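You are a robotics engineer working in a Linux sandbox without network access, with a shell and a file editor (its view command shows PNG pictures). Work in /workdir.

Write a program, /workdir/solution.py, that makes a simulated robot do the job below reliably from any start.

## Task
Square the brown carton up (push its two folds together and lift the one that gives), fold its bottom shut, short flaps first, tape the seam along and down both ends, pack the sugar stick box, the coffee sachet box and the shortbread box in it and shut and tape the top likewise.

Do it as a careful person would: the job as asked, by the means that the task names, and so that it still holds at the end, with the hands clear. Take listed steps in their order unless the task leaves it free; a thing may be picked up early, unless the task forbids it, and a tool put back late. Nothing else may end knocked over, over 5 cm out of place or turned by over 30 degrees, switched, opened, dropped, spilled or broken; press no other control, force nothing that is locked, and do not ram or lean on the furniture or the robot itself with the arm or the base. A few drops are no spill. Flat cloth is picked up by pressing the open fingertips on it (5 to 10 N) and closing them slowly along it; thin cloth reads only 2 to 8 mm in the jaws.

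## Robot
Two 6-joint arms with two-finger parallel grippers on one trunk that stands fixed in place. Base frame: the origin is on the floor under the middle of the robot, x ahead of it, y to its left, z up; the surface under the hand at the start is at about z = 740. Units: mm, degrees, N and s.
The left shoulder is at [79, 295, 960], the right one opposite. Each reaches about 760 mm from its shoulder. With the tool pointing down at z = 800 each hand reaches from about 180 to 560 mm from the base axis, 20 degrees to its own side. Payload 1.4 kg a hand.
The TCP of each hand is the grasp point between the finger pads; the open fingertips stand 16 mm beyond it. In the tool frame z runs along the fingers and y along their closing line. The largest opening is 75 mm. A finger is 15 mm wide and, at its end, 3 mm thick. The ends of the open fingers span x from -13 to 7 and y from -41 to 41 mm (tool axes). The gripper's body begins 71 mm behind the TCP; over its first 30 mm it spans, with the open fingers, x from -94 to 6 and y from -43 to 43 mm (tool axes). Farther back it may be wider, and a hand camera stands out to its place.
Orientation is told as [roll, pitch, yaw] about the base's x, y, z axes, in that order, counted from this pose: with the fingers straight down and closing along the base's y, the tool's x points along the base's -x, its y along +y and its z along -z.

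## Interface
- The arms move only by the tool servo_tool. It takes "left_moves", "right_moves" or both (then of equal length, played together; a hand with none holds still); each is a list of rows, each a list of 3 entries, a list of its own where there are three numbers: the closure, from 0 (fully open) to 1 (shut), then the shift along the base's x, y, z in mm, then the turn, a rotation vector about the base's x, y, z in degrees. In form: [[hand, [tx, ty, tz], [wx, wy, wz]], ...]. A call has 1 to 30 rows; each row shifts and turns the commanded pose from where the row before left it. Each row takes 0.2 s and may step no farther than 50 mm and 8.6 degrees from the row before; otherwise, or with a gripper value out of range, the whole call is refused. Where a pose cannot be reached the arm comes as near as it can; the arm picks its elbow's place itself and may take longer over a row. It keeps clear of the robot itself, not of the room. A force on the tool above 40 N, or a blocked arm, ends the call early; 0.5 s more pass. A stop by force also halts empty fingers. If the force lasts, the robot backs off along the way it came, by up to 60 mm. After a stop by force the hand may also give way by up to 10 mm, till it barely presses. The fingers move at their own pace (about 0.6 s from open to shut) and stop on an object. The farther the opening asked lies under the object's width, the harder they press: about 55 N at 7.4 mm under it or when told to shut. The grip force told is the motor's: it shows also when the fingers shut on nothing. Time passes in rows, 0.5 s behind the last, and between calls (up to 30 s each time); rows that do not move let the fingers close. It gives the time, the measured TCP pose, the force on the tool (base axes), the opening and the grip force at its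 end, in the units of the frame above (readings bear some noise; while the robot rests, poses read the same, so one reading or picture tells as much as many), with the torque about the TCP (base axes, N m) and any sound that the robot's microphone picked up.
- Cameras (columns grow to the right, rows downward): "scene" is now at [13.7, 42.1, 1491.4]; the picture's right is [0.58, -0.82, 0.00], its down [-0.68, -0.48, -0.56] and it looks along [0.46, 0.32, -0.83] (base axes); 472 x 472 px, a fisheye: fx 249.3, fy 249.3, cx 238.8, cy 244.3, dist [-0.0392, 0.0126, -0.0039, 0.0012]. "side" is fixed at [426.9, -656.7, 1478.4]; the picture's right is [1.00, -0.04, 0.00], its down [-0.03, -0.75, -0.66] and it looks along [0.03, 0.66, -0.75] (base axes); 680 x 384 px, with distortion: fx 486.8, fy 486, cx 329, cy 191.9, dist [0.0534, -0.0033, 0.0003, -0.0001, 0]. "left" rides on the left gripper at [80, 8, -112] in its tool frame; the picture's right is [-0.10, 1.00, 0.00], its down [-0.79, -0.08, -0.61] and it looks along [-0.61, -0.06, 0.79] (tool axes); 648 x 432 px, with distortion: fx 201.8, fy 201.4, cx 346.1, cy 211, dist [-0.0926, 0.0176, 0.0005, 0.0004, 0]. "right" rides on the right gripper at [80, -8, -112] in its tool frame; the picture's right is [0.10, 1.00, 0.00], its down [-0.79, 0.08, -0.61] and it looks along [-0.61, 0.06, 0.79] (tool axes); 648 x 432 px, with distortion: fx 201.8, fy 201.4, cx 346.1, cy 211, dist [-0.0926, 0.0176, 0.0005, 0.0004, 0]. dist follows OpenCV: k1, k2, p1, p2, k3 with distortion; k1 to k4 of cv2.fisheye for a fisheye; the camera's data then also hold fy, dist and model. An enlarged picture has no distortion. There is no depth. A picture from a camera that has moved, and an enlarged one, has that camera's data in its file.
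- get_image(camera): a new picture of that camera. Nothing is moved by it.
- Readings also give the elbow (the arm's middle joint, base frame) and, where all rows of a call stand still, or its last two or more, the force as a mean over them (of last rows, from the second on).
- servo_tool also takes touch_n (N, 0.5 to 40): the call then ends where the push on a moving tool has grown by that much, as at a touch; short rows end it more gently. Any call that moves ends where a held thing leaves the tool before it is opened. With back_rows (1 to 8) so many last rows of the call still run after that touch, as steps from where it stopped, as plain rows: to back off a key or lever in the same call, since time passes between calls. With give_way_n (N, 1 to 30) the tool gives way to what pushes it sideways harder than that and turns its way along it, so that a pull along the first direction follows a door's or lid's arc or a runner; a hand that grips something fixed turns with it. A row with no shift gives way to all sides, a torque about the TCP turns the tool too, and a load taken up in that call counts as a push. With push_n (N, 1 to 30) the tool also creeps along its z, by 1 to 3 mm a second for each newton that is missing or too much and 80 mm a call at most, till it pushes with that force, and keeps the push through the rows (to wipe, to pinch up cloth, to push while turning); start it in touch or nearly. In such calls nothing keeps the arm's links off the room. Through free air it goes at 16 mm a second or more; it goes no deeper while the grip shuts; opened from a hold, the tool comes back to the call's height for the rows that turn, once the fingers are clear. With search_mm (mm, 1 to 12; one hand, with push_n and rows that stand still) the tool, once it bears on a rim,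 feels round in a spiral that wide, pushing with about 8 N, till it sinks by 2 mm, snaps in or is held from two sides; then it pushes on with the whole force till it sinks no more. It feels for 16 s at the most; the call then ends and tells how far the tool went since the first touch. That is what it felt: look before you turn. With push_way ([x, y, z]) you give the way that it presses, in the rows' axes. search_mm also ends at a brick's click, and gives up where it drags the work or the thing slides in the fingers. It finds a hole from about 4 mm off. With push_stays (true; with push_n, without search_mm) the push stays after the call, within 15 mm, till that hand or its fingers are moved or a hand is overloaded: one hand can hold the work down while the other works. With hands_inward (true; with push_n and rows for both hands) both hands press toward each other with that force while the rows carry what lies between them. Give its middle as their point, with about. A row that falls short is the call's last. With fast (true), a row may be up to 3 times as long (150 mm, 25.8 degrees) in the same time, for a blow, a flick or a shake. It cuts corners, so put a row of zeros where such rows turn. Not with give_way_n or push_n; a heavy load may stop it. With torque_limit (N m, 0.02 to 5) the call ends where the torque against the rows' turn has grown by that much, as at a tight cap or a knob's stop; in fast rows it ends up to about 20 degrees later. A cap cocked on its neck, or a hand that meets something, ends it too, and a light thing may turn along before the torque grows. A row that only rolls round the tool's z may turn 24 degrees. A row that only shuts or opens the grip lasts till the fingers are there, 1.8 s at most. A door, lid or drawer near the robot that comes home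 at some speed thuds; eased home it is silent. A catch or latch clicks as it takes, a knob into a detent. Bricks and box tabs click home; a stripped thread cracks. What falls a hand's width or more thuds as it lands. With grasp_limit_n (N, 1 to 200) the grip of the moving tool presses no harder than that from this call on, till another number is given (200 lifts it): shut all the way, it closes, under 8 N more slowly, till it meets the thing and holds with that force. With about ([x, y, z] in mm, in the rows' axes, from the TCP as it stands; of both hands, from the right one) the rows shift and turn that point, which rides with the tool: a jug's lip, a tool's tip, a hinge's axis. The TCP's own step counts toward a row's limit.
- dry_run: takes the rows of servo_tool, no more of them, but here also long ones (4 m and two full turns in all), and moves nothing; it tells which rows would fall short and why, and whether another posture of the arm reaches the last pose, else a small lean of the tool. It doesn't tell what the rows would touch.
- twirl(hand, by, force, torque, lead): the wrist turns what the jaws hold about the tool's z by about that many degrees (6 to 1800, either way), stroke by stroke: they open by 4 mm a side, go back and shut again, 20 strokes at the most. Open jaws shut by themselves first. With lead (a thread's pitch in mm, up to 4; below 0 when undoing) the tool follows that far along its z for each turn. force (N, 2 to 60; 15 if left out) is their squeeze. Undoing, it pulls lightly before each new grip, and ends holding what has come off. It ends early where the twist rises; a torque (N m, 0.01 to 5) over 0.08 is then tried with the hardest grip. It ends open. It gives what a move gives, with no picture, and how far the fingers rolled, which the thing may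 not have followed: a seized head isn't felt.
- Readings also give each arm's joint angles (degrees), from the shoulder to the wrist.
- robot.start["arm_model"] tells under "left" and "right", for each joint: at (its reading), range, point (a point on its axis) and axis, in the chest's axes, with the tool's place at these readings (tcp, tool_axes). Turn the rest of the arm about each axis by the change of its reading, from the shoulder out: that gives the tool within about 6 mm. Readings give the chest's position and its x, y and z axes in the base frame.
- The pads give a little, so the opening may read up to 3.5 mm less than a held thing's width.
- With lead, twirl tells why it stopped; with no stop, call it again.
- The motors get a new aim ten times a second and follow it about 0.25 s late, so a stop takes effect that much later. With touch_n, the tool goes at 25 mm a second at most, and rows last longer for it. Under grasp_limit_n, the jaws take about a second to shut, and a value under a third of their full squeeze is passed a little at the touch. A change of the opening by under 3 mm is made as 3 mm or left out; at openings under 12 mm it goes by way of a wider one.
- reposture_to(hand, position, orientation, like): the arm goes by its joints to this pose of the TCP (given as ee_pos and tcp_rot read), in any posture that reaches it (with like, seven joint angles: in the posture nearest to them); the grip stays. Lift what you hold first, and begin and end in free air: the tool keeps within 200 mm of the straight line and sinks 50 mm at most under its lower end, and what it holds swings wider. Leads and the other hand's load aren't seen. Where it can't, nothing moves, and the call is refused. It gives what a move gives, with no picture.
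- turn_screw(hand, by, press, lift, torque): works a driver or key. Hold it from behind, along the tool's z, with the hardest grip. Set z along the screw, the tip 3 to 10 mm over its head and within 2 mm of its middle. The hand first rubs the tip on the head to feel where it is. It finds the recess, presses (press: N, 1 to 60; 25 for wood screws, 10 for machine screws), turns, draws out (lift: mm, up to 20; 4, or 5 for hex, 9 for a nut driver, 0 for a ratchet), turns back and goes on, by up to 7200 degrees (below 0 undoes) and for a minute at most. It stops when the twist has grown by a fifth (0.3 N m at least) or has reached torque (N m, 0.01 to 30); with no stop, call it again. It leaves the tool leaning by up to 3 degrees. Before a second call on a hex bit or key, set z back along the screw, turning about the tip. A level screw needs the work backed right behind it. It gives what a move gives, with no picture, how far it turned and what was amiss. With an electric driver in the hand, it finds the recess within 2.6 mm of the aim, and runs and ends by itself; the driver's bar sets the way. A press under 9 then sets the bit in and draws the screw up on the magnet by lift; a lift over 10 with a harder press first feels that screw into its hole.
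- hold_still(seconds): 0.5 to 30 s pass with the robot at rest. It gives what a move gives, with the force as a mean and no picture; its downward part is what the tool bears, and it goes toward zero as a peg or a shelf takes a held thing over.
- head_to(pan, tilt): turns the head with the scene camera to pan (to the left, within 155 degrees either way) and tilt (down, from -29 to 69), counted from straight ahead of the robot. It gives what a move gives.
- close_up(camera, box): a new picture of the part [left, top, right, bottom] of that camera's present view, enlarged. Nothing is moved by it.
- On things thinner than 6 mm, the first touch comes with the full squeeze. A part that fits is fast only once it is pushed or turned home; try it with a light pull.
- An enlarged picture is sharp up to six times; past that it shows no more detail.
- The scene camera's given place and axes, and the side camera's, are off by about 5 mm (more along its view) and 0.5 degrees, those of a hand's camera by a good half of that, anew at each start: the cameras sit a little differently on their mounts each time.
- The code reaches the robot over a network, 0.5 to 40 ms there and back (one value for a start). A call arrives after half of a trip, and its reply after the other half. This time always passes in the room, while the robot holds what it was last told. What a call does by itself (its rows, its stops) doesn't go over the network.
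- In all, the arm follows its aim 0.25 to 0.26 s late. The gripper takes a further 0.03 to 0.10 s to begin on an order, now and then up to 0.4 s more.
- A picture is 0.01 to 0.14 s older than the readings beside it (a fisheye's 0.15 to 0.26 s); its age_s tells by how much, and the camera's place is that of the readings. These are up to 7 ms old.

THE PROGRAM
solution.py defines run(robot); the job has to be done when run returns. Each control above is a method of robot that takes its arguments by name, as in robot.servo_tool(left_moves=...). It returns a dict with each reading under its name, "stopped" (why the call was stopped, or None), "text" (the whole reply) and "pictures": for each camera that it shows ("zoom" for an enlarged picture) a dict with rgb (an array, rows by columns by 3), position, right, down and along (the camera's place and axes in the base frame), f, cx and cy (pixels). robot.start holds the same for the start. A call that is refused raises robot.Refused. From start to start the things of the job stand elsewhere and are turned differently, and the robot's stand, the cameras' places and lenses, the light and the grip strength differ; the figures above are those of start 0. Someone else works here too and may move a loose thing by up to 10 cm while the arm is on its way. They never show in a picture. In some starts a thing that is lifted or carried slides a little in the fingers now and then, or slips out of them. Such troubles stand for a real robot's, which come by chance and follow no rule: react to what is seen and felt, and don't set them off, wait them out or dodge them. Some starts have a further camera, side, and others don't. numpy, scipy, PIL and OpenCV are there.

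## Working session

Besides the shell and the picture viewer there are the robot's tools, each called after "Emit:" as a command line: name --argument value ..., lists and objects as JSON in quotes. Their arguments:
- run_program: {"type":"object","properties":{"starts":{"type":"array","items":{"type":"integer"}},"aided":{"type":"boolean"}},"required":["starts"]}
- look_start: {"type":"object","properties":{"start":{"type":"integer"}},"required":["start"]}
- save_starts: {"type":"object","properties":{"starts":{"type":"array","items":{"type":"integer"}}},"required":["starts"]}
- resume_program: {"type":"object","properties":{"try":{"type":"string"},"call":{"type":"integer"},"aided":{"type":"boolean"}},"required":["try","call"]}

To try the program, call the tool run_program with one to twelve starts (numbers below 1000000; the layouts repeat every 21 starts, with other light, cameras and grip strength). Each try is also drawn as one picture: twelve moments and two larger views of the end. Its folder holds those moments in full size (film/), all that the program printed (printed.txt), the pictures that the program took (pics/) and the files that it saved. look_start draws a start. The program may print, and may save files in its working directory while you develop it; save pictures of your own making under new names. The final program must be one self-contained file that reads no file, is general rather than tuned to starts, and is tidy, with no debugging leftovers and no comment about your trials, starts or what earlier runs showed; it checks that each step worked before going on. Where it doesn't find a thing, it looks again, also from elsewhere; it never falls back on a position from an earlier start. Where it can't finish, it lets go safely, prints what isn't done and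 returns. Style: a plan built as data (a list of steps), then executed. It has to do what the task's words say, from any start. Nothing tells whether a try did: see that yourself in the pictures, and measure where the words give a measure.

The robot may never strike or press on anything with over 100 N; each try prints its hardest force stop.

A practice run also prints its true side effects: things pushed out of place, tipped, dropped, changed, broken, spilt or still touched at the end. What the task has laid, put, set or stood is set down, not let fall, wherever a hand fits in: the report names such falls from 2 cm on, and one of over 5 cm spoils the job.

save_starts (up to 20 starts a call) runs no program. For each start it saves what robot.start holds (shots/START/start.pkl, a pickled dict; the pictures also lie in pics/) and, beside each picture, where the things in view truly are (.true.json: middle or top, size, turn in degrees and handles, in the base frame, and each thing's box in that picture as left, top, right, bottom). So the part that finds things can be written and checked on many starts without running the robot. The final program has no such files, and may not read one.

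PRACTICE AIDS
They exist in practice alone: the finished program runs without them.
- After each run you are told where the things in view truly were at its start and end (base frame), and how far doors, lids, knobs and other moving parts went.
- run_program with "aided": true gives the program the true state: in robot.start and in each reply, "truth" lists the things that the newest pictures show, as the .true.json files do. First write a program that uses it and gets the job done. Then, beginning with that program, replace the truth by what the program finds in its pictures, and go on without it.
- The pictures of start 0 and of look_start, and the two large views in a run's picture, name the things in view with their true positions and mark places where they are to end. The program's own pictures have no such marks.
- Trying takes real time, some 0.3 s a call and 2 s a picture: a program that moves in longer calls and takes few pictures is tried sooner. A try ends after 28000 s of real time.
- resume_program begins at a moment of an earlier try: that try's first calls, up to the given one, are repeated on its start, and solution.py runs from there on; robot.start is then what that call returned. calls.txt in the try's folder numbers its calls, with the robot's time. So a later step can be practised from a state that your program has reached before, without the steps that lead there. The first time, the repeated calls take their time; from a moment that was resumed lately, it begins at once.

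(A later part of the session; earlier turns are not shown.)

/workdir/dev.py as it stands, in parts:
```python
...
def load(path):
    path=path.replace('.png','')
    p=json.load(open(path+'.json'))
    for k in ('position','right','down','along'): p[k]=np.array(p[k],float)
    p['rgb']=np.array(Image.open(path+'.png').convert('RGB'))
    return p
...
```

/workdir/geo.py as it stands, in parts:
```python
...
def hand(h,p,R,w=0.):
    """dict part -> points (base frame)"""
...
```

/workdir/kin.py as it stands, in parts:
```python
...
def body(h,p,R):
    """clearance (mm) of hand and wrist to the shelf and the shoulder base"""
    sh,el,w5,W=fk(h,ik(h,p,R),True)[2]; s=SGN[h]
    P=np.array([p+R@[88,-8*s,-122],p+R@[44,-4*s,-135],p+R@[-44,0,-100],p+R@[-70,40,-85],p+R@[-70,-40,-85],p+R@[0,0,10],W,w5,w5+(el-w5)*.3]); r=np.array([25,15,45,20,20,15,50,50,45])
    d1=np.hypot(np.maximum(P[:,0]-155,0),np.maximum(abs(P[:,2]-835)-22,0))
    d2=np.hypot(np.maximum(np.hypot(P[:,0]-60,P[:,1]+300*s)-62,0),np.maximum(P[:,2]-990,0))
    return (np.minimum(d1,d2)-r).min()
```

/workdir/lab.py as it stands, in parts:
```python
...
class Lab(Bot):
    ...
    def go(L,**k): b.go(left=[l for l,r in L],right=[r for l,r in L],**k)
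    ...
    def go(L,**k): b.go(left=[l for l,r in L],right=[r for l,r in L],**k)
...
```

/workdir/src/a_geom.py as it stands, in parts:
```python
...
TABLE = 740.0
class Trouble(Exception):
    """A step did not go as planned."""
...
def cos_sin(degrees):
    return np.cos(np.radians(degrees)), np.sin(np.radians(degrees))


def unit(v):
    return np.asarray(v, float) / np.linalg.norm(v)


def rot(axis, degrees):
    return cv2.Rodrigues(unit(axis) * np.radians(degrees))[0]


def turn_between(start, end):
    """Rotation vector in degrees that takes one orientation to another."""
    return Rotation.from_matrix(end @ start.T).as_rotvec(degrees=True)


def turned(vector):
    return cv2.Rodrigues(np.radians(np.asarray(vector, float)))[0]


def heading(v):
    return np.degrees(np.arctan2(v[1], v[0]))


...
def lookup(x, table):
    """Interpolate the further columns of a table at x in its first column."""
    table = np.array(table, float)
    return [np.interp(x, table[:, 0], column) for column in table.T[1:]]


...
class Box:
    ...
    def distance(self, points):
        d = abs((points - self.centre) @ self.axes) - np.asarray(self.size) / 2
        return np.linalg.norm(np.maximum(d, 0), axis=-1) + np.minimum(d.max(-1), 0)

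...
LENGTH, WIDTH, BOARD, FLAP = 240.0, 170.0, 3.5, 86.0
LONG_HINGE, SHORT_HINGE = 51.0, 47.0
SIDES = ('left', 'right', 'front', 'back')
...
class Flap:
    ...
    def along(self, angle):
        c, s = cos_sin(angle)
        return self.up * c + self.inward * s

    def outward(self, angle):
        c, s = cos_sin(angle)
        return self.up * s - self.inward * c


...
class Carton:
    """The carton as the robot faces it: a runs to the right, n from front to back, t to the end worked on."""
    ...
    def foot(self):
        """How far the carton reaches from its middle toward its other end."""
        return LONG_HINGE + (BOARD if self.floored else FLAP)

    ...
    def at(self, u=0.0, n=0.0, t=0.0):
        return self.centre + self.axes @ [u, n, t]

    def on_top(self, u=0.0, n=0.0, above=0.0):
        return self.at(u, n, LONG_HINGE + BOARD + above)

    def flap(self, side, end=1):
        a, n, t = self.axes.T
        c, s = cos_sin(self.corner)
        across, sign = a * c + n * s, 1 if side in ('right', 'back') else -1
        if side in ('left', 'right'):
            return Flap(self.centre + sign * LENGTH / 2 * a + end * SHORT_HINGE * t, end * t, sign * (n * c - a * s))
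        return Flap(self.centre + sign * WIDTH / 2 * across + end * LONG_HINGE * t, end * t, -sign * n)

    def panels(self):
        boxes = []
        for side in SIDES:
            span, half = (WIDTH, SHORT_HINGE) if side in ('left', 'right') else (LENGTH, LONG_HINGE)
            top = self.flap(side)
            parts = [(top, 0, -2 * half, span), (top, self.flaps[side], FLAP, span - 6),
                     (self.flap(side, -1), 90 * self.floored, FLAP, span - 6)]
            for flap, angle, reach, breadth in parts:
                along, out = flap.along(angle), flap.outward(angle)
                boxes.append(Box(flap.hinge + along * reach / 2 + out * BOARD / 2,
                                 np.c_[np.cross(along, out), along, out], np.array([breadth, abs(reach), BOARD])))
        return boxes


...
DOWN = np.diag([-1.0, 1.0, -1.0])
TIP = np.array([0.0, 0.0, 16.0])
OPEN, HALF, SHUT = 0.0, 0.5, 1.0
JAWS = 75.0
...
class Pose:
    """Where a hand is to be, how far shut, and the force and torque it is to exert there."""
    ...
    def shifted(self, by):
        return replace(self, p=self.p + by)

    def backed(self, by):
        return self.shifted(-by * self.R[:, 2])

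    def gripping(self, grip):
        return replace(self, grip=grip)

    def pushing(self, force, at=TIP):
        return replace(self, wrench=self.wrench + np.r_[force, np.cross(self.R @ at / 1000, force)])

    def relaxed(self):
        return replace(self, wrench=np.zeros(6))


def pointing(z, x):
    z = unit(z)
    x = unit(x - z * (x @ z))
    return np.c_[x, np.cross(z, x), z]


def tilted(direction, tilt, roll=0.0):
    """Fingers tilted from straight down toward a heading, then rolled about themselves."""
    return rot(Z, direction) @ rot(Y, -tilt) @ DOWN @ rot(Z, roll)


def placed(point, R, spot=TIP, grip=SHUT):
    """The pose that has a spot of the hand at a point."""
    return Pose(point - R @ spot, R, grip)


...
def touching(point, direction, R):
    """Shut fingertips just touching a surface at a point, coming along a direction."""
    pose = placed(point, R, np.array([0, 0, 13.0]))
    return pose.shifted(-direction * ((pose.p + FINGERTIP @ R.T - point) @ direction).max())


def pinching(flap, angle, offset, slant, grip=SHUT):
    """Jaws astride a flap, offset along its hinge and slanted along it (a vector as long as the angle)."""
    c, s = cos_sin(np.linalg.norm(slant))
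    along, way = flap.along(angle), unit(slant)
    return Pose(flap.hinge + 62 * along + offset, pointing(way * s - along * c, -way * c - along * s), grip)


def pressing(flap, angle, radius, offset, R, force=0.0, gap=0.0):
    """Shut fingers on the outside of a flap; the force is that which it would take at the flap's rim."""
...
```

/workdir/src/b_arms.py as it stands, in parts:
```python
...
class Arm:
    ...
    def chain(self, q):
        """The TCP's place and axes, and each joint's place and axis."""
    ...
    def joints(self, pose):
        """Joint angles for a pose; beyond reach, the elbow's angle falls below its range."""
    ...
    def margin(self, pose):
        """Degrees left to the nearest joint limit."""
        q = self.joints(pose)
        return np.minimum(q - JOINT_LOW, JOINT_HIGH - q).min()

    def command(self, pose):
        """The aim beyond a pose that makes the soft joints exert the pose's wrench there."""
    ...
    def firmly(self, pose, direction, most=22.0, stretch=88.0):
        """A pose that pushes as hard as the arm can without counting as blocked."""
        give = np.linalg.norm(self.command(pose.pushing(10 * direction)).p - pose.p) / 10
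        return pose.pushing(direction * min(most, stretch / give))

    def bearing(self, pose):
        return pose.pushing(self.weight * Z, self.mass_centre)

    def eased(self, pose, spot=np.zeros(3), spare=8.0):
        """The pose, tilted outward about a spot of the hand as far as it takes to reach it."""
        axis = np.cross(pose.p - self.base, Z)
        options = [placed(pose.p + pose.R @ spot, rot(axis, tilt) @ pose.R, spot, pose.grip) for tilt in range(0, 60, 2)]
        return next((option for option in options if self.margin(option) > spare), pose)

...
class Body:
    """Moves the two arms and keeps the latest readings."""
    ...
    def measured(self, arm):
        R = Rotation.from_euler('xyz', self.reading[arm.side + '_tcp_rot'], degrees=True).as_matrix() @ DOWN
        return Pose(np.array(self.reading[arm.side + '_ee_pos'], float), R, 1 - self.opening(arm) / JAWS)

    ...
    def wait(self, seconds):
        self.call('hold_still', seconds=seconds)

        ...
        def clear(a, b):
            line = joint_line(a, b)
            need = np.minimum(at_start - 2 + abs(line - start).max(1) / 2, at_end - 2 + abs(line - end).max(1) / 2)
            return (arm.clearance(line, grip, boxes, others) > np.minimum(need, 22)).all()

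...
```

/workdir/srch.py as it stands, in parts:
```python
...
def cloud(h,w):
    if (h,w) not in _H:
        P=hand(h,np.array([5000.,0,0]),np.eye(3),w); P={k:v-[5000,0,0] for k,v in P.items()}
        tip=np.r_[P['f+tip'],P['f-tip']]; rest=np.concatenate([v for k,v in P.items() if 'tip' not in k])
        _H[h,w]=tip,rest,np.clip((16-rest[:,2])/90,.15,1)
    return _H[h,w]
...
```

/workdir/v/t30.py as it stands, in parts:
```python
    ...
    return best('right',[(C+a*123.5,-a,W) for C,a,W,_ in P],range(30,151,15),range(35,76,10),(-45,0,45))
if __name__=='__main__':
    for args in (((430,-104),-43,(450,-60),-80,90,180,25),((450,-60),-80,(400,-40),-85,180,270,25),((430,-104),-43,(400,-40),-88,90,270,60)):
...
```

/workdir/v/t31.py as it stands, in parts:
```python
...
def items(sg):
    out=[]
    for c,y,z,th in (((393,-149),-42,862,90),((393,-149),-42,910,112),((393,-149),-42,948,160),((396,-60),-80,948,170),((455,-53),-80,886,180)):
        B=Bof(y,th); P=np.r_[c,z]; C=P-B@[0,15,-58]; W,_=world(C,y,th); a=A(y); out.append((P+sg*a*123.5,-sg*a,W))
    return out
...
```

```bash
cd /workdir/src && python3 - <<'E'
s=open('a_geom.py').read()
s=s.replace("""        if side in ('left', 'right'):
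            return Flap(self.centre + sign * LENGTH / 2 * a + end * SHORT_HINGE * t, end * t, sign * (n * c - a * s))
        return Flap(self.centre + sign * WIDTH / 2 * across + end * LONG_HINGE * t, end * t, -sign * n)
""","""        if side in ('left', 'right'):
            hinge, inward = sign * LENGTH / 2 * a + end * SHORT_HINGE * t, sign * (n * c - a * s)
        else:
            hinge, inward = sign * WIDTH / 2 * across + end * LONG_HINGE * t, -sign * n
        return Flap(self.centre + hinge - inward * BOARD / 2, end * t, inward)
""")
s=s.replace("""Box(flap.hinge + along * reach / 2 + out * BOARD / 2,
                                 np.c_[np.cross(along, out), along, out], np.array([breadth, abs(reach), BOARD])))""","""Box(flap.hinge + along * reach / 2, np.c_[np.cross(along, out), along, out],
                                 np.array([breadth, abs(reach), BOARD])))""")
s=s.replace("return LONG_HINGE + (BOARD if self.floored else FLAP)","return LONG_HINGE + (BOARD / 2 if self.floored else FLAP)")
s=s.replace("return self.at(u, n, LONG_HINGE + BOARD + above)","return self.at(u, n, LONG_HINGE + BOARD / 2 + above)")
open('a_geom.py','w').write(s)
E
cat > c_things.py <<'E'


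# ---------------------------------------------------------------- the goods and the tape gun

GOODS = {'sugar stick box': (125, 52, 36), 'coffee sachet box': (115, 54, 40), 'shortbread box': (135, 50, 34)}
GOODS_WEIGHT = 2.2
GUN_SIZE = np.array([307, 125, 58.0])
GUN_GRIP, GUN_ROLLER, GUN_MASS = np.array([[-45, -19, 0], [141.5, -50.5, 0], [30, 0, -3]])
GUN_WEIGHT, ROLLER_RADIUS = 4.0, 12.0
GUN_BALLS = np.array([(37 + 26 * c, 9.5 + 26 * s, 0, 32) for c, s in map(cos_sin, range(0, 360, 60))]
                     + [(u, -19, 0, 17) for u in (-138, -108, -78)] + [(130, -40, 0, 28), (100, -30, 0, 30)])
FROM_BEHIND = rot(Y, -40) @ DOWN
FROM_AHEAD = rot(Y, -15) @ pointing(-Z, X)


def on_table(x, y, yaw, size):
    return Box(np.array([x, y, TABLE + size[2] / 2]), rot(Z, yaw), np.array(size, float))


def gun_grasp(gun, hold):
    return Pose(gun.centre + gun.axes @ GUN_GRIP, gun.axes @ hold)


def in_hand(points, hold):
    """Points of the gun in the axes of the hand that holds it."""
    return (points - GUN_GRIP) @ hold


def hanging(draw, lean):
    """The gun's axes, roller down, with its handle leaning toward the way it is drawn."""
    c, s = cos_sin(lean)
    u, v = -Z * c - draw * s, Z * s - draw * c
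    return np.c_[u, v, np.cross(u, v)]
E
cat > e_job.py <<'E'


# ---------------------------------------------------------------- the job

def close_to(pose, other, distance=10.0, angle=5.0):
    return np.linalg.norm(pose.p - other.p) < distance and np.linalg.norm(turn_between(pose.R, other.R)) < angle


def wedge(carton, sign, pitch, lean, swing):
    """Shut fingers coming down from over the carton's right (1) or left (-1) end."""
    return rot(carton.a, pitch) @ rot(carton.n, sign * lean) @ rot(Z, swing) @ pointing(-Z, sign * carton.a)


def on_short_flap(carton, side, angle, force=0.0, gap=0.0):
    sign = 1 if side == 'right' else -1
    radius, pitch, lean, swing, offset = lookup(angle, SHORT_FLAP_PUSH[side])
    return pressing(carton.flap(side), angle, radius, offset * carton.n, wedge(carton, sign, pitch, lean, swing), force, gap)


# flap angle: radius, pitch, lean, swing, offset
SHORT_FLAP_PUSH = {
    'left': [(0, 64, 10, 45, 0, 0), (30, 64, 10, 45, 0, 0), (60, 62, 8, 42, 0, 0), (90, 62, 5, 36, 0, 0),
             (120, 64, 2, 30, 0, 0), (150, 70, 0, 26, 0, 0)],
    'right': [(30, 64, 30, 30, -20, 20), (60, 62, 26, 30, -20, 25), (100, 62, 18, 30, -15, 30)]}


class Job:
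    def __init__(self, robot):
        self.body = Body(robot)
        self.left, self.right = self.body.arms
        self.go, self.move = self.body.go, self.body.move
        self.eyes = Eyes(self.body)
        self.carton = self.gun = self.gun_home = self.room = self.station = None
        self.goods, self.packed = {}, {}

    # ------------------------------------------------------------ looking and getting there

    def obstacles(self):
        things = [self.gun, *self.goods.values(), *(self.room.fixtures if self.room else [])]
        return [box for box in things if box is not None] + (self.carton.panels() if self.carton else [])

    def travel(self, arm, goal):
        self.body.travel(arm, goal, self.obstacles())

    def park(self, *arms):
        for arm in arms or self.body.arms:
            goal = Pose(np.array([260, -520.0 * arm.sign, 980]), tilted(-25 * arm.sign, 25), OPEN)
            if not close_to(arm.pose, goal):
                self.travel(arm, goal)

    def see_carton(self):
        self.carton = self.eyes.carton(self.carton)
        return self.carton

    def see_gun(self):
        self.gun = self.eyes.gun(self.gun)
        return self.gun

    def see_goods(self):
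        self.goods = self.eyes.goods([name for name in GOODS if name not in self.packed], self.goods)
        return self.goods

    def approach(self, see, poses):
        """Bring hands to their poses by a thing, and follow it if it has been moved meanwhile."""
        for _ in range(5):
            thing = see()
            behind = {arm: pose for arm, pose in poses(thing).items() if not close_to(arm.pose, pose, 15, 7)}
            if not behind:
                return thing
            for arm, pose in behind.items():
                self.travel(arm, pose)
        raise Trouble('the thing does not stay in its place')

    def settle(self, arm, pose):
        """Correct the aim until the hand has really got to a pose; gives the correction."""
        shift = np.zeros(3)
        for _ in range(3):
            error = pose.p - self.body.measured(arm).p
            if np.linalg.norm(error) < 3:
                break
            shift = shift + error
            self.go(arm, pose.shifted(shift), step=10)
        return shift

    # ------------------------------------------------------------ holding flaps

    def shut_on_flap(self, arm, *path):
        try:
            self.go(arm, *path, grasp_limit_n=200)
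        except Slipped:
            self.go(arm, path[-1], step=10)
        if not 1.2 < self.body.opening(arm) < 6:
            raise Trouble(f'the {arm.side} hand has not got the flap')

    def take_flap(self, arm, pose):
        self.go(arm, pose.backed(70).gripping(OPEN), pose.gripping(OPEN))
        self.shut_on_flap(arm, pose.gripping(HALF), pose)

    def leave_flap(self, arm, back=80):
        pose = arm.pose.relaxed().gripping(0.55)
        self.go(arm, arm.pose.relaxed(), pose, pose, pose.backed(back))

    def bend(self, arm, grasp, start, end):
        self.go(arm, *[grasp(angle) for angle in np.linspace(start, end, 6)[1:]], turn=4.5)

    @staticmethod
    def by_long_flap(carton, side, angle=0.0):
        return pinching(carton.flap(side), angle, -86 * carton.a, (68 if side == 'front' else 60) * carton.a)

    @staticmethod
    def by_right_flap(carton, angle=0.0):
        return pinching(carton.flap('right'), angle, 0 * Z, 35 * carton.n)

    # ------------------------------------------------------------ steps

    def survey(self):
        self.park()
        self.room = self.eyes.room()
        self.see_carton()
        self.see_goods()
        self.gun_home = self.see_gun()
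        self.station = (max(425.0, self.room.front + 115), -105.0, -45.0)

    def square_up(self):
        """Push the two folds together, lift the one that gives, and crease the tube well past square."""
        left, right = self.left, self.right

        def hands(carton):
            a, away = carton.a, np.cross(Z, carton.a)
            stop = carton.at(-LENGTH / 2 - WIDTH / 2 * cos_sin(carton.corner)[0]) * [1, 1, 0] + TABLE * Z
            upright = pointing(-Z, -away)
            leaning = left.eased(touching(stop - 3 * a, -Z, rot(away, -32) @ upright), TIP, 14).R
            return stop, touching(stop - 3 * a, -Z, leaning), rot(away, -4) @ upright

        def waiting(carton):
            stop, pose, R = hands(carton)
            return {left: pose.shifted(35 * Z - 22 * carton.a),
                    right: touching(stop + (LENGTH + WIDTH + 25) * carton.a + 35 * Z, -Z, R)}

        carton = self.approach(self.see_carton, waiting)
        a, away = carton.a, np.cross(Z, carton.a)
        stop, backing, R = hands(carton)
        lifter = touching(stop + (LENGTH + WIDTH + 5) * a, -Z, R)
        self.move({left: [backing.shifted(-22 * a).pushing(-4 * Z), backing.shifted(4 * a).pushing(3 * (a - Z))],
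                   right: [lifter.shifted(20 * a).pushing(-3 * Z), lifter.pushing(-3 * a - 2 * Z)]}, step=8)
        self.go(left, backing.shifted(4 * a).pushing(3 * a - 14 * Z), step=8)
        backing = replace(backing, p=self.body.measured(left).p)
        lifter = replace(lifter, p=self.body.measured(right).p)
        spot = np.array([0, 5, 4.0])
        hinge = lifter.p + R @ spot - WIDTH * a - 8.5 * Z
        for force, lift in ((12, 10), (18, 15), (23, 19), (26, 23), (26, 33)):
            self.move({left: [backing.pushing(0.7 * force * a - 14 * Z)] * 3,
                       right: [lifter.shifted(lift * Z).pushing(-force * a, spot)] * 3}, step=10)

        def fold(angle):
            c, s = cos_sin(angle)
            return hinge + WIDTH * (a * c + Z * s)

        def raising(angle):
            force, = lookup(angle, [(13, 8), (30, 5), (60, 4), (90, 2)])
            return placed(fold(angle) + 2 * Z, R, spot).pushing(unit(stop - fold(angle)) * force, spot)

        def creasing(angle, share, down, side):
            axes = rot(a, 33 * share ** .7) @ rot(away, -41 * share + max(0, angle - 90) / 4) @ R
            contact = spot + share * np.array([0, 1, -6])
            place = fold(angle) + BOARD * cos_sin(angle)[1] * a + 2 * Z
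            return placed(place, axes, contact).pushing(-side * cos_sin(angle)[1] * a - down * Z, contact)

        self.move({left: [backing.pushing(7 * a - 10 * Z), backing.pushing(3 * a - 6 * Z)],
                   right: [raising(angle) for angle in range(16, 47, 5)]}, step=12)
        if (self.body.measured(right).p - right.pose.p) @ a > 22:
            self.go(right, *[placed(fold(angle) + 25 * a, R, spot) for angle in (45, 30, 15, 5)], step=12)
            raise Trouble('the fold did not give')
        self.go(right, *[raising(angle) for angle in range(50, 91, 5)], step=15)
        self.go(right, *[creasing(90, k, 2 + 6 * k * k, 2.5) for k in np.linspace(.1, 1, 10)], step=10)
        self.go(left, backing.shifted(10 * Z - 12 * a), backing.shifted(100 * Z - 60 * a), step=15)
        self.carton = replace(carton, corner=135.0, **dict(zip('xy', stop + (LENGTH / 2 - 60) * a)))
        self.park(left)
        self.go(right, *[creasing(angle, 1, 8, 2.5) for angle in np.linspace(90, 140, 10)], step=10)
        self.body.wait(20)
        self.go(right, *[creasing(angle, 1, 3.5, 1) for angle in np.linspace(140, 95, 8)], step=10)
        self.go(right, right.pose.relaxed().shifted(40 * a + 50 * Z), step=12)
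        self.carton = replace(carton, corner=92.0, **dict(zip('xy', stop + LENGTH / 2 * a)))
        self.park(right)
        if not 72 < self.see_carton().corner < 112:
            raise Trouble('the carton does not stay square')

    def stand_up(self, place):
        """Hook the lying carton by its upper flap and stand it with that end up."""
        left, hooked = self.left, 35.0

        def grasp(carton):
            return pinching(carton.flap('back'), 0, -30 * carton.a, 55 * carton.a)

        def tipped(carton, by):
            """The carton tipped about its far edge, and drawn a little nearer."""
            c, s = cos_sin(by)
            shift = np.cross(Z, carton.a) * (carton.foot * (1 - c) + (WIDTH / 2 + BOARD) * s - by / 2)
            return replace(carton, x=carton.x + shift[0], y=carton.y + shift[1], tip=90 - by)

        def under(carton, by):
            """The lower finger under the flap."""
            R = grasp(tipped(carton, hooked)).R
            return Pose(grasp(tipped(carton, by)).p + np.interp(by, (0, hooked), (-12, JAWS / 2 - 4)) * R[:, 1], R, OPEN)

        carton = self.approach(self.see_carton, lambda carton: {left: under(carton, 0).backed(75)})
        self.go(left, under(carton, 0).backed(70), *[under(carton, by) for by in np.linspace(0, hooked, 5)], step=14)
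        start = tipped(carton, hooked)
        pose = grasp(start)
        self.shut_on_flap(left, *[pose.shifted((1 - k) * (JAWS / 2 - 4) * pose.R[:, 1]).gripping(k) for k in np.linspace(.15, 1, 7)])
        end = replace(carton, x=place[0], y=place[1], yaw=place[2], tip=0.0)
        path = []
        for k in np.linspace(0, 1, 9)[1:]:
            between = replace(start, **{key: getattr(start, key) * (1 - k) + getattr(end, key) * k for key in ('x', 'y', 'yaw', 'tip')})
            path.append(grasp(between).shifted(22 * min(1, 4 * k) * Z).pushing(1.2 * Z))
        self.go(left, *path, step=20, turn=4)
        self.go(left, grasp(end), step=8)
        self.leave_flap(left)
        self.carton = end
        self.park()
        if self.see_carton().tip:
            raise Trouble('the carton does not stand')

    def stand_bottom_up(self):
        self.stand_up(self.station)

    def move_gun(self, goal):
        """Carry the gun low over the table to another place."""
        right = self.right
        gun = self.approach(self.see_gun, lambda gun: {right: gun_grasp(gun, FROM_BEHIND).backed(80).gripping(OPEN)})
        self.take_gun(gun, FROM_BEHIND)
        end = gun_grasp(goal, FROM_BEHIND)
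        self.go(right, right.bearing(right.pose.shifted(15 * Z)), right.bearing(end.shifted(15 * Z)), end, turn=5)
        self.leave_gun(goal)

    def take_gun(self, gun, hold):
        right, pose = self.right, gun_grasp(gun, hold)
        self.go(right, pose.backed(70).gripping(OPEN), pose.gripping(OPEN))
        self.go(right, pose.gripping(HALF), pose, grasp_limit_n=200)
        if not 17 < self.body.opening(right) < 28:
            raise Trouble('the right hand has not got the gun')
        right.load = np.c_[in_hand(GUN_BALLS[:, :3], hold), GUN_BALLS[:, 3]]
        right.weight, right.mass_centre, self.gun = GUN_WEIGHT, in_hand(GUN_MASS, hold), None

    def leave_gun(self, place):
        right, pose = self.right, self.right.pose.relaxed().gripping(0.2)
        self.go(right, pose, pose, pose.shifted(80 * Z))
        right.load, right.weight, self.gun = np.zeros((0, 4)), 0.0, place

    def gun_stand(self):
        x, y, _ = self.station
        return on_table(x + 35, -422, 55, GUN_SIZE)

    def lay_gun_ready(self):
        self.move_gun(self.gun_stand())
        self.park()

    def put_gun_back(self):
        self.move_gun(self.gun_home)
        self.park()

    def fold_flaps(self):
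        """Fold the short flaps and then the long ones; the left hand ends up holding them shut."""
        left, right = self.left, self.right
        carton = self.approach(self.see_carton, lambda carton: {left: self.by_long_flap(carton, 'back').backed(75).gripping(OPEN)})
        self.take_flap(left, self.by_long_flap(carton, 'back'))
        carton = self.carton = replace(carton, corner=90.0, **dict(zip(('x', 'y', 'yaw'), self.station)))
        a = carton.a
        self.go(left, self.by_long_flap(carton, 'back', -4), step=10, turn=3)
        self.travel(right, self.by_right_flap(carton).backed(75).gripping(OPEN))
        self.take_flap(right, self.by_right_flap(carton))
        self.bend(right, lambda angle: self.by_right_flap(carton, angle), 0, 22)
        self.leave_flap(left)

        def short(side, *arguments):
            return on_short_flap(carton, side, *arguments)

        self.travel(left, short('left', 0, 0, 35))
        self.go(left, short('left', 0, 0, 4), short('left', 5, 2), short('left', 15, 5), short('left', 30, 5), step=8)
        self.go(left, *[short('left', angle, 5) for angle in np.linspace(40, 146, 11)], step=10)
        self.body.wait(15)
        self.go(left, *[short('left', angle, 0, 4) for angle in np.linspace(146, 80, 5)], short('left', 60, 0, 30), short('left', 30, 0, 50), step=12)
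        carton.flaps = dict(carton.flaps, left=86.0, right=22.0)

        self.travel(left, self.by_long_flap(carton, 'front').backed(90).gripping(OPEN))
        self.take_flap(left, self.by_long_flap(carton, 'front'))
        self.bend(right, lambda angle: self.by_right_flap(carton, angle), 22, 50)
        self.bend(right, lambda angle: self.by_right_flap(carton, angle), 50, 28)
        self.leave_flap(right, 60)
        carton.flaps['right'] = 26.0
        self.travel(right, short('right', 26, 0, 30))
        self.go(right, short('right', 26, 0, 4), short('right', 30, 2), *[short('right', angle, 5) for angle in np.linspace(40, 100, 7)], step=9)
        self.body.wait(8)
        self.bend(left, lambda angle: self.by_long_flap(carton, 'front', angle), 0, 58)
        self.go(right, short('right', 90, 0, 4), short('right', 90, 0, 4).backed(70), step=15)
        carton.flaps.update(right=86.0, front=58.0)

        def front(angle, force=0.0, gap=0.0):
            return pressing(carton.flap('front'), angle, 58, 60 * a, tilted(carton.yaw + 115, 42), force, gap)

        self.travel(right, front(52, 0, 35))
        self.go(right, front(58, 0, 6), front(60, 2), step=15)
        self.leave_flap(left, 90)
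        self.go(right, front(65, 5), front(75, 6), front(90, 6), front(90, 12), step=8)
        carton.flaps['front'] = 90.0
        self.travel(left, self.by_long_flap(carton, 'back').backed(90).gripping(OPEN))
        self.take_flap(left, self.by_long_flap(carton, 'back'))
        self.bend(left, lambda angle: self.by_long_flap(carton, 'back', angle), 0, 62)
        self.body.wait(4)
        self.bend(left, lambda angle: self.by_long_flap(carton, 'back', angle), 62, 35)
        self.leave_flap(left, 90)
        carton.flaps['back'] = 34.0

        def back(angle, force=0.0, gap=0.0):
            flap, radius, spot = carton.flap('back'), np.interp(angle, (30, 90), (62, 48)), np.array([0, 38, 14.0])
            point = flap.hinge - 75 * a + radius * flap.along(angle) + (4 + gap) * flap.outward(angle)
            return placed(point, wedge(carton, -1, 0, 52, 0), spot, OPEN).pushing(-flap.outward(angle) * force * 72 / radius, spot)

        self.travel(left, back(32, 0, 22))
        self.go(left, *[back(angle, force) for angle, force in ((35, 4), (50, 6), (70, 6), (90, 6))], step=8)
        self.go(left, left.firmly(self.over_both_flaps(), -Z))
        carton.flaps['back'] = 90.0
        self.go(right, front(80, 0, 20), front(60, 0, 40), step=25)

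    def over_both_flaps(self):
        return placed(self.carton.on_top(-75, 0, 7), wedge(self.carton, -1, -4, 42, 0), grip=OPEN)

    def tape_seam(self):
        """Draw tape up the right end, along the seam and down the left end."""
        left, right = self.left, self.right
        gun = self.approach(self.see_gun, lambda gun: {right: gun_grasp(gun, FROM_AHEAD).backed(80).gripping(OPEN)})
        self.take_gun(gun, FROM_AHEAD)
        self.go(right, *[right.bearing(right.pose.shifted(height * Z)) for height in (40, 90)])
        carton = self.carton
        a, n, end = carton.a, carton.n, LENGTH / 2 + BOARD + ROLLER_RADIUS
        spot = in_hand(GUN_ROLLER, FROM_AHEAD)

        def roller(u, above, lean, force=0 * Z):
            return right.bearing(placed(carton.on_top(u, 0, above), hanging(-a, lean) @ FROM_AHEAD, spot)).pushing(force, spot)

        self.travel(right, roller(end + 45, -40, 5))
        self.go(right, roller(end + 45, -40, 5))
        carton = self.see_carton()
        a, n = carton.a, carton.n
        spot = self.eyes.roller(spot)
        self.go(right, roller(end + 18, -40, 5), roller(end, -40, 5), roller(end, -40, 5, -4.2 * a), step=8)
        self.go(right, roller(end, 6, 5, -4.2 * a), step=6)
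        self.go(right, roller(end, 16, 7), roller(end - 4, 28, 12), roller(117, 26, 18), step=8)
        self.go(right, *[roller(u, 16, lean, -6 * Z) for u, lean in ((117, 18), (74, 22), (44, 25))], step=8)
        lifted = self.over_both_flaps()
        hold = placed(carton.on_top(-30, 68, 3), tilted(carton.yaw - 45, 52, -45))
        self.go(left, lifted.shifted(-35 * a), lifted.shifted(40 * n - 70 * a + 20 * Z).gripping(HALF),
                hold.shifted(70 * n - 60 * a + 35 * Z), hold.shifted(20 * n + 35 * Z), hold.shifted(15 * Z),
                left.firmly(hold, -Z), step=25)
        self.go(right, roller(-36, 16, 35, -6 * Z), roller(-118, 16, 48, -6 * Z), step=8)
        self.go(right, roller(-121, 20, 50), roller(-end, 16, 52), roller(-end, 0, 54), roller(-end + 5, -2, 54, 5 * a), step=8)
        self.go(right, roller(-end + 5, -46, 54, 5 * a), step=5)
        self.go(right, roller(-end + 5, -46, 35, 3 * a), turn=3)
        self.go(right, roller(-end - 30, -46, 35), step=8)
        self.go(left, hold.shifted(15 * Z), hold.shifted(70 * n - 60 * a + 35 * Z))
        self.park(left)
        stand = self.gun_stand()
        pose = gun_grasp(stand, FROM_AHEAD)
        self.travel(right, pose.shifted(90 * Z))
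        self.go(right, right.bearing(pose.shifted(25 * Z)), pose.shifted(2 * Z), step=15)
        self.leave_gun(stand)
        self.park()

    def lay_down(self):
        """Squeeze the taped carton by its ends and tip it over backward, its open end toward the robot."""
        left, right = self.left, self.right

        def squeezing(carton, back, height, force=0.0, gap=0.0):
            point = carton.at(0, back - 50) * [1, 1, 0] + (TABLE + height) * Z
            axes = {left: tilted(carton.yaw - 42, 62, 30), right: tilted(carton.yaw + 112, 60, 75)}
            return {arm: touching(point + arm.sign * (LENGTH / 2 + BOARD + gap) * carton.a, -arm.sign * carton.a, R)
                    .pushing(force * (Z / 15 - arm.sign * carton.a)) for arm, R in axes.items()}

        def follow(stations, step):
            poses = [squeezing(carton, *station) for station in stations]
            self.move({arm: [pose[arm] for pose in poses] for arm in (left, right)}, step=step)

        carton = self.approach(self.see_carton, lambda carton: squeezing(carton, 0, 122, 0, 40))
        follow([(0, 122, 0, 4), (0, 122, 10)], 8)
        follow([(5, 175, 10), (15, 200, 10), (25, 200, 10), (35, 185, 10), (60, 135, 10)], 6)
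        follow([(60, 138), (60, 148, 0, 40)], 8)
        middle = carton.at(0, 15)
        self.carton = Carton(middle[0], middle[1], carton.yaw, tip=90.0, floored=True)
        self.park()
        if self.see_carton().tip != 90:
            raise Trouble('the carton has not tipped over')

    def packing_place(self):
        return max(370.0, self.room.front + 115), -30.0, -60.0

    def stand_upright(self):
        self.stand_up(self.packing_place())


PLAN = [
    ('look round', Job.survey),
    ('square the carton up', Job.square_up),
    ('stand it bottom up', Job.stand_bottom_up),
    ('lay the tape gun ready', Job.lay_gun_ready),
    ('fold the bottom shut', Job.fold_flaps),
    ('tape the bottom', Job.tape_seam),
    ('lay the carton down', Job.lay_down),
    ('stand it upright', Job.stand_upright),
    ('fold the top shut', Job.fold_flaps),
    ('tape the top', Job.tape_seam),
    ('put the tape gun back', Job.put_gun_back),
]
E
cd /workdir && cat > build.py <<'E'
import sys
parts=['a_geom','b_arms','c_things','d_eyes','e_job']
def source(extra=()):
    import os
    return ''.join(open(f'/workdir/src/{p}.py').read() for p in parts+list(extra) if os.path.exists(f'/workdir/src/{p}.py'))
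if __name__=='__main__':
    # build.py final | build.py dev [k=v ...]
    if sys.argv[1]=='final': s=source(['f_run'])
    else: s=source(['f_run'])+'\n\nOPT='+repr(dict(a.split('=',1) for a in sys.argv[2:]))+'\n'+open('/workdir/src/dev_hook.py').read()
    open('/workdir/solution.py','w').write(s)
E
cat > dry2.py <<'E'
"""offline run of the plan with a fake robot and perfect eyes"""
import sys,json,glob,types,warnings; sys.path.insert(0,'/workdir'); warnings.simplefilter('ignore')
import build,numpy as np
from scipy.spatial import cKDTree
import geo
M=types.ModuleType('sol'); sys.modules['sol']=M; exec(compile(build.source(),'sol','exec'),M.__dict__); globals().update({k:v for k,v in M.__dict__.items() if not k.startswith('__')})
np.set_printoptions(precision=1,suppress=True,linewidth=200)
EDGE=dict(enumerate([(250,735),(260,520),(200,600),(245,530),(295,440),(330,530),(240,600),(210,620),(340,470),(205,500),(265,550),(225,520),(300,520),(205,600),(340,540),(270,500),(270,500),(200,520),(230,600),(215,600),(270,460)]))
def truth(s):
    T={}
    for f in glob.glob(f'/workdir/shots/{s}/pics/*.true.json'):
        for t in json.load(open(f))['things']: T[t['name']]=t
    return T
class FakeEyes:
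    S=1
    def __init__(s,body): s.T=truth(s.S)
    def room(s): return types.SimpleNamespace(front=EDGE[s.S][0],left=EDGE[s.S][1],fixtures=[])
    def carton(s,g):
        if g: return g
        l,r=[np.array(s.T['brown carton '+k+' wall']['centre']) for k in ('left','right')]; c=(l+r)/2
        return Carton(c[0],c[1],heading(r-l),90.,2.)
    def goods(s,names,g): return {k:g[k] if k in g else on_table(*s.T[k]['centre'][:2],s.T[k]['yaw'],GOODS[k]) for k in names}
    def gun(s,g): return g or on_table(602,-500,18,GUN_SIZE)
    def roller(s,spot): return spot
    def __getattr__(s,n): return lambda *a,**k: True
M.Eyes=FakeEyes
def gap(L,R):
    A=geo.hand('left',L.p,L.R,75*(1-L.grip)); B=geo.hand('right',R.p,R.R,75*(1-R.grip)); fat=lambda k:16 if k in('wrist','fore') else 0
    if np.linalg.norm(L.p-R.p)>520: return (99,)
    return min((round(cKDTree(P).query(Q)[0].min()-fat(k)-fat(m)),k,m) for k,P in A.items() for m,Q in B.items())
class Fake:
    def __init__(s):
        s.t=0; s.start={'text':'','stopped':None,'pictures':{}}
        for h,p in (('left',[330,220,1000]),('right',[270,-60,960])): s.start.update({h+'_ee_pos':p,h+'_tcp_rot':[0,0,0],h+'_grip_width':75})
    def servo_tool(s,**k):
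        s.t+=.5+.2*max(len(k.get(h+'_moves',[])) for h in ('left','right')); return dict(s.start,text='heard: rip, snap')
    def hold_still(s,seconds): s.t+=seconds; return s.start
LOG=[]; CHECK=True
_move=Body.move
def line():
    f=sys._getframe(2); out=[]
    while f:
        if f.f_code.co_filename=='sol' and f.f_code.co_name not in('go','move','travel'): out.append(f'{f.f_code.co_name}:{f.f_lineno}')
        f=f.f_back
    return '<'.join(out[:2])
def move(s,paths,**k):
    job=JOB[0]; where=line(); cur={a:a.pose for a in s.arms}; aim={a:a.aim for a in s.arms}; worst={'m':(99,),'gap':(99,),'body':(99,),'err':(0,),'gun':(99,)}; hit={}
    for i in range(max(map(len,paths.values()))):
        for a,p in paths.items():
            q=p[min(i,len(p)-1)]; m=a.margin(q); worst['m']=min(worst['m'],(round(m),a.side,i,int(np.argmin(np.minimum(a.joints(q)-JOINT_LOW,JOINT_HIGH-a.joints(q))))))
            if m<0: LOG.append((where,worst,hit)); raise Trouble(f'reach {where} {worst["m"]}')
            prev=aim[a]; cur[a]=q; aim[a]=a.command(q); worst['err']=max(worst['err'],(round(np.linalg.norm(aim[a].p-q.p)),a.side))
            mid=Pose((prev.p+aim[a].p)/2,turned(turn_between(prev.R,aim[a].R)/2)@prev.R)
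            worst['m']=min(worst['m'],(round(a.margin(aim[a])),a.side,i,'cmd'),(round(a.margin(mid)),a.side,i,'mid'))
            worst['body']=min(worst['body'],(round(min(geo.body(a.side,x.p,x.R) for x in (q,aim[a]))),a.side))
            if CHECK and job.carton and not (s.opening(a)<6 and q.grip==1 and s.holding.get(a)):
                Hn=geo.hand(a.side,q.p,q.R,75*(1-q.grip))
                for j,b in enumerate(job.carton.panels()):
                    for nm,P in Hn.items():
                        if nm[0]=='f' and nm!='fore': continue
                        d=b.distance(P).min()
                        if d<5: key=f'{a.side[0]}{nm}/{SIDES[j//3][0]}{"Wud"[j%3]}'; hit[key]=min(hit.get(key,99),round(d))
        if CHECK:
            worst['gap']=min(worst['gap'],gap(aim[s.left],aim[s.right]))
            if len(s.right.load):
                G=s.right.load; P=cur[s.right].p+G[:,:3]@cur[s.right].R.T; L=cur[s.left]
                worst['gun']=min(worst['gun'],(round((cKDTree(np.concatenate(list(geo.hand('left',L.p,L.R,75*(1-L.grip)).values()))).query(P)[0]-G[:,3]).min()),))
    LOG.append((where,worst,hit)); _move(s,paths,**k)
Body.move=move; Body.holding={}
Body.measured=lambda s,a:a.pose.relaxed() if a.pose else Pose(np.array(s.reading[a.side+'_ee_pos'],float),DOWN,0)
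def opening(s,a):
    f=sys._getframe(1).f_code.co_name
    return {'shut_on_flap':2.8,'take_gun':21.8,'take_box':50}.get(f,75)
Body.opening=opening
JOB=[None]
def show():
    for w,x,hit in LOG:
        out=[f'{k}{v}' for k,v in x.items() if (v[0]>95 if k=='err' else v[0]<{'m':4,'gap':35,'body':5,'gun':20}[k])]
        if out or hit: print('   ',w,*out,hit or '')
    LOG.clear()
def newjob(S):
    FakeEyes.S=S; r=Fake(); job=Job(r); JOB[0]=job; return job,r
def run(S,upto=99,quiet=False):
    job,r=newjob(S)
    for name,step,*a in M.PLAN[:upto]:
        try: step(job,*a)
        except Trouble as e: show(); print(S,name,'TROUBLE',e); return
        show()
        if not quiet: print(S,name,'t=%.0f'%r.t)
if __name__=='__main__':
    for S in sys.argv[2:]: run(int(S),int(sys.argv[1]),len(sys.argv)>3)
E
time python3 dry2.py 99 1
```

```text
Traceback (most recent call last):
  File "/workdir/dry2.py", line 91, in <module>
    for S in sys.argv[2:]: run(int(S),int(sys.argv[1]),len(sys.argv)>3)
                           ~~~^^^^^^^^^^^^^^^^^^^^^^^^^^^^^^^^^^^^^^^^^
  File "/workdir/dry2.py", line 86, in run
    try: step(job,*a)
         ~~~~^^^^^^^^
  File "sol", line 610, in survey
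  File "sol", line 542, in park
  File "sol", line 536, in travel
  File "sol", line 460, in travel
  File "sol", line 436, in go
  File "/workdir/dry2.py", line 54, in move
    worst['m']=min(worst['m'],(round(a.margin(aim[a])),a.side,i,'cmd'),(round(a.margin(mid)),a.side,i,'mid'))
               ~~~^^^^^^^^^^^^^^^^^^^^^^^^^^^^^^^^^^^^^^^^^^^^^^^^^^^^^^^^^^^^^^^^^^^^^^^^^^^^^^^^^^^^^^^^^^^
TypeError: '<' not supported between instances of 'str' and 'int'

real	0m0.821s
user	0m0.773s
sys	0m0.075s
```

```bash
cd /workdir && sed -i "s/(round(m),a.side,i,int(np.argmin(np.minimum(a.joints(q)-JOINT_LOW,JOINT_HIGH-a.joints(q))))))/(round(m),a.side,i,'q%d'%np.argmin(np.minimum(a.joints(q)-JOINT_LOW,JOINT_HIGH-a.joints(q)))))/" dry2.py && time python3 dry2.py 99 1
```

```text
1 look round t=10
    square_up:645 err(110, 'right') 
    square_up:645 err(124, 'right') 
    square_up:645 err(124, 'right') 
    square_up:667 m(2, 'right', 8, 'cmd') 
1 square the carton up t=86
1 stand it bottom up t=118
1 lay the tape gun ready t=132
    fold_flaps:773 {'lrail/lu': -1, 'lbody/lu': -1, 'lwrist/lu': 2}
    fold_flaps:775 {'lrail/lu': 0, 'lbody/lu': 1}
    bend:597<fold_flaps:780 gap(-9, 'f+', 'wrist') 
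    bend:597<fold_flaps:781 gap(6, 'f+', 'wrist') 
1 fold the bottom shut TROUBLE the right hand cannot reach [ 529. -191. 1009.]
real	0m5.420s
user	0m5.411s
sys	0m0.082s
```

```bash
cd /workdir && cat > s2.py <<'E'
from dry2 import *
import srch
L,R_=Arm('left'),Arm('right')
def rate(arm,pose,boxes,cap=20):
    m=arm.margin(pose)
    if m<0: return m-30
    m=min(m,arm.margin(arm.command(pose))+3,geo.body(arm.side,pose.p,pose.R))
    tip,rest,k=srch.cloud(arm.side,round(75*(1-pose.grip))); P=pose.p+rest@pose.R.T
    pl=arm.chain(arm.joints(pose))[2]; W=np.array([pl[4],pl[3],(pl[3]*3+pl[2])/4,(pl[3]+pl[2])/2])
    for b in boxes+[TABLE_TOP]: m=min(m,(b.distance(P)/k).min(),b.distance(W).min()-45)
    return min(m,cap)
def dp(G,S,pen=.12,Rs=None,extra=None):
    Rs=np.array([tilted(*g[:3]) for g in G]); D=np.degrees(np.arccos(np.clip((np.einsum('aij,bij->ab',Rs,Rs)-1)/2,-1,1)))
    if len(G[0])>3: o=np.array([g[3] for g in G]); D=np.hypot(D,abs(o[:,None]-o)*.7)
    C=np.exp(-np.clip(S,-40,40)/6)*30; acc=C[0]; bk=[]
    for c in C[1:]:
        Mx=acc[:,None]+(D*pen)**2; bk.append(Mx.argmin(0)); acc=Mx.min(0)+c
    i=[acc.argmin()]
    for b in bk[::-1]: i.append(b[i[-1]])
    i=i[::-1]; return [(G[j],round(S[k,j])) for k,j in enumerate(i)]
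E
cat > v/t40.py <<'E'
import sys; sys.path.insert(0,'/workdir')
from s2 import *
from multiprocessing import Pool
FS=(0,20,45,70,100)
G=[(h,t,r,o) for h in (60,80,100,120,140) for t in (25,35,45,55) for r in (-90,-60,-30,0,30,60,90) for o in (-20,15,45)]
def one(st):
    S=np.zeros((len(FS),len(G)))
    for i,f in enumerate(FS):
        c=Carton(*st[:3],floored=st[3],flaps=dict(left=86,right=f,front=0,back=0)); P=c.panels(); B=[P[j] for j in (3,6,7,9,10)]
        if f>90: c2=replace(c,flaps=dict(c.flaps,front=58)); B.append(c2.panels()[7])
        for j,g in enumerate(G):
            pose=pressing(c.flap('right'),f,62,g[3]*c.n,tilted(c.yaw+g[0],g[1],g[2]),5)
            tipc=pose.p+pose.R@TIP-c.flap('right').hinge; gap_=tipc@c.flap('right').outward(f)
            S[i,j]=rate(R_,pose,B)-max(0,gap_-12)
    return S
if __name__=='__main__':
    ST=[(x,-105,-45,fl) for x in (425,455) for fl in (False,True)]
    Ss=Pool(2).map(one,ST)
    for st,S in zip(ST,Ss): print(st,dp(G,S))
    print('all',dp(G,np.min(Ss,0)))
E
time python3 v/t40.py
```

```text
(425, -105, -45, False) [((60, 25, 30, 45), 16), ((60, 25, 30, 45), 20), ((60, 25, 30, 45), 20), ((60, 25, 30, 45), 20), ((60, 25, 30, 45), 14)]
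(425, -105, -45, True) [((60, 25, 30, 45), 17), ((60, 25, 30, 45), 20), ((60, 25, 30, 45), 20), ((60, 25, 30, 45), 20), ((60, 25, 30, 45), 14)]
(455, -105, -45, False) [((60, 35, 30, 45), 14), ((60, 35, 30, 45), 20), ((60, 25, 30, 45), 20), ((60, 25, 30, 45), 20), ((60, 25, 30, 45), 14)]
(455, -105, -45, True) [((60, 25, 30, 45), 17), ((60, 25, 30, 45), 20), ((60, 25, 30, 45), 20), ((60, 25, 30, 45), 20), ((60, 25, 30, 45), 14)]
all [((60, 35, 30, 45), 14), ((60, 35, 30, 45), 20), ((60, 25, 30, 45), 20), ((60, 25, 30, 45), 20), ((60, 25, 30, 45), 14)]
real	0m9.411s
user	0m12.394s
sys	0m0.146s
```

```bash
cd /workdir && python3 - <<'E'
s=open('src/e_job.py').read()
a=s.index('def wedge('); b=s.index('class Job:')
s=s[:a]+'''def wedge(carton, pitch, lean):
    """Fingers coming down from over the carton's left end, closing across it."""
    return rot(carton.a, pitch) @ rot(carton.n, -lean) @ pointing(-Z, -carton.a)


def on_left_flap(carton, angle, force=0.0, gap=0.0):
    radius, pitch, lean = lookup(angle, [(30, 64, 10, 45), (60, 62, 8, 42), (90, 62, 5, 36), (120, 64, 2, 30), (150, 70, 0, 26)])
    return pressing(carton.flap('left'), angle, radius, 0 * Z, wedge(carton, pitch, lean), force, gap)


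def on_right_flap(carton, angle, force=0.0, gap=0.0):
    tilt, offset = lookup(angle, [(20, 34, 25), (100, 26, 42)])
    return pressing(carton.flap('right'), angle, 62, offset * carton.n, tilted(carton.yaw + 60, tilt, 30), force, gap)


def on_front_flap(carton, angle, force=0.0, gap=0.0):
    return pressing(carton.flap('front'), angle, 58, 60 * carton.a, tilted(carton.yaw + 115, 42), force, gap)


def on_back_flap(carton, angle, force=0.0, gap=0.0):
    """Open jaws, the farther finger on the back flap and the nearer one over the front flap."""
    flap, radius, spot = carton.flap('back'), np.interp(angle, (30, 90), (62, 48)), np.array([0, 38, 14.0])
    point = flap.hinge - 75 * carton.a + radius * flap.along(angle) + (4 + gap) * flap.outward(angle)
    return placed(point, wedge(carton, 0, 52), spot, OPEN).pushing(-flap.outward(angle) * force * 72 / radius, spot)


def over_both_flaps(carton):
    return placed(carton.on_top(-75, 0, 7), wedge(carton, -4, 42), grip=OPEN)


def by_long_flap(carton, side, angle=0.0):
    return pinching(carton.flap(side), angle, -86 * carton.a, (68 if side == 'front' else 60) * carton.a)


def by_right_flap(carton, angle=0.0):
    return pinching(carton.flap('right'), angle, 0 * Z, 35 * carton.n)


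'''+s[b:]
a=s.index('    @staticmethod\n    def by_long_flap'); b=s.index('    # ------------------------------------------------------------ steps')
s=s[:a]+s[b:]
a=s.index('    def fold_flaps(self):'); b=s.index('    def tape_seam(self):')
s=s[:a]+'''    def fold_left_flap(self):
        """Bring the carton to its place, and bend the left flap in so far that it stays shut."""
        left, right = self.left, self.right
        carton = self.approach(self.see_carton, lambda carton: {left: by_long_flap(carton, 'back').backed(75).gripping(OPEN)})
        self.take_flap(left, by_long_flap(carton, 'back'))
        carton = self.carton = replace(carton, corner=90.0, **dict(zip(('x', 'y', 'yaw'), self.station)))
        self.go(left, by_long_flap(carton, 'back', -4), step=10, turn=3)
        self.travel(right, by_right_flap(carton).backed(75).gripping(OPEN))
        self.take_flap(right, by_right_flap(carton))
        self.bend(right, lambda angle: by_right_flap(carton, angle), 0, 22)
        carton.flaps = dict(carton.flaps, right=22.0)
        self.leave_flap(left)
        self.travel(left, on_left_flap(carton, 0, 0, 35))
        self.go(left, *[on_left_flap(carton, *stage) for stage in ((0, 0, 4), (5, 2), (15, 5), (30, 5))], step=8)
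        carton.flaps['left'] = 146.0
        self.go(left, *[on_left_flap(carton, angle, 5) for angle in np.linspace(40, 146, 11)], step=10)
        self.body.wait(15)
        self.go(left, *[on_left_flap(carton, angle, 0, 4) for angle in np.linspace(146, 80, 5)],
                on_left_flap(carton, 60, 0, 30), on_left_flap(carton, 30, 0, 50), step=12)
        carton.flaps['left'] = 86.0

    def fold_right_flap(self):
        """Hold the right flap down until the front flap has come over it."""
        left, right, carton = self.left, self.right, self.carton
        self.travel(left, by_long_flap(carton, 'front').backed(90).gripping(OPEN))
        self.take_flap(left, by_long_flap(carton, 'front'))
        self.bend(right, lambda angle: by_right_flap(carton, angle), 22, 10)
        self.leave_flap(right, 60)
        carton.flaps['right'] = 10.0
        self.travel(right, on_right_flap(carton, 10, 0, 28))
        self.go(right, *[on_right_flap(carton, *stage) for stage in ((10, 0, 4), (15, 2), (25, 5))], step=8)
        carton.flaps['right'] = 100.0
        self.go(right, *[on_right_flap(carton, angle, 5) for angle in np.linspace(35, 100, 7)], step=10)
        self.body.wait(8)
        self.bend(left, lambda angle: by_long_flap(carton, 'front', angle), 0, 58)
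        self.go(right, on_right_flap(carton, 90, 0, 4), on_right_flap(carton, 90, 0, 4).shifted(70 * Z + 15 * carton.n), step=15)
        carton.flaps.update(right=86.0, front=58.0)

    def fold_long_flaps(self):
        """Press the front flap down, then the back one; the left hand ends up holding both."""
        left, right, carton = self.left, self.right, self.carton
        self.travel(right, on_front_flap(carton, 52, 0, 35))
        self.go(right, on_front_flap(carton, 58, 0, 6), on_front_flap(carton, 60, 2), step=15)
        self.leave_flap(left, 90)
        carton.flaps['front'] = 90.0
        self.go(right, *[on_front_flap(carton, *stage) for stage in ((65, 5), (75, 6), (90, 6), (90, 12))], step=8)
        self.travel(left, by_long_flap(carton, 'back').backed(90).gripping(OPEN))
        self.take_flap(left, by_long_flap(carton, 'back'))
        self.bend(left, lambda angle: by_long_flap(carton, 'back', angle), 0, 62)
        self.body.wait(4)
        self.bend(left, lambda angle: by_long_flap(carton, 'back', angle), 62, 35)
        carton.flaps['back'] = 34.0
        self.leave_flap(left, 90)
        self.travel(left, on_back_flap(carton, 32, 0, 22))
        carton.flaps['back'] = 90.0
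        self.go(left, *[on_back_flap(carton, *stage) for stage in ((35, 4), (50, 6), (70, 6), (90, 6))], step=8)
        self.go(left, left.firmly(over_both_flaps(carton), -Z))
        self.go(right, on_front_flap(carton, 80, 0, 20), on_front_flap(carton, 60, 0, 40), step=25)

'''+s[b:]
s=s.replace("self.over_both_flaps()","over_both_flaps(carton)")
s=s.replace("""    ('fold the bottom shut', Job.fold_flaps),
""","""    ('fold the left bottom flap', Job.fold_left_flap),
    ('fold the right bottom flap', Job.fold_right_flap),
    ('fold the long bottom flaps', Job.fold_long_flaps),
""").replace("""    ('fold the top shut', Job.fold_flaps),
""","""    ('fold the left top flap', Job.fold_left_flap),
    ('fold the right top flap', Job.fold_right_flap),
    ('fold the long top flaps', Job.fold_long_flaps),
""")
open('src/e_job.py','w').write(s)
E
time python3 dry2.py 99 1; python3 - <<'E'
import sys; sys.path.insert(0,'/workdir')
import build; open('/workdir/v/sol.py','w').write(build.source())
E
```

```text
1 look round t=10
    square_up:657 err(110, 'right') 
    square_up:657 err(124, 'right') 
    square_up:657 err(124, 'right') 
    square_up:679 m(2, 'right', 8, 'cmd') 
1 square the carton up t=86
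1 stand it bottom up t=118
1 lay the tape gun ready t=132
1 fold the left bottom flap t=187
    fold_right_flap:799 gap(21, 'f+', 'cam') 
    bend:617<fold_right_flap:801 gap(15, 'f-tip', 'cam') {'lrail/bu': 0}
1 fold the right bottom flap t=225
    leave_flap:614<fold_long_flaps:810 {'lrail/bu': 0}
1 fold the long bottom flaps t=273
1 tape the bottom t=357
1 lay the carton down t=389
1 stand it upright t=420
1 fold the left top flap t=470
    fold_right_flap:799 gap(18, 'f+', 'cam') 
    bend:617<fold_right_flap:801 gap(14, 'f-tip', 'cam') {'lrail/bu': 0}
1 fold the right top flap t=508
    leave_flap:614<fold_long_flaps:810 body(2, 'left') {'lrail/bu': 0}
1 fold the long top flaps t=558
1 tape the top t=639
1 put the tape gun back t=654
real	0m24.096s
user	0m19.477s
sys	0m0.237s
```

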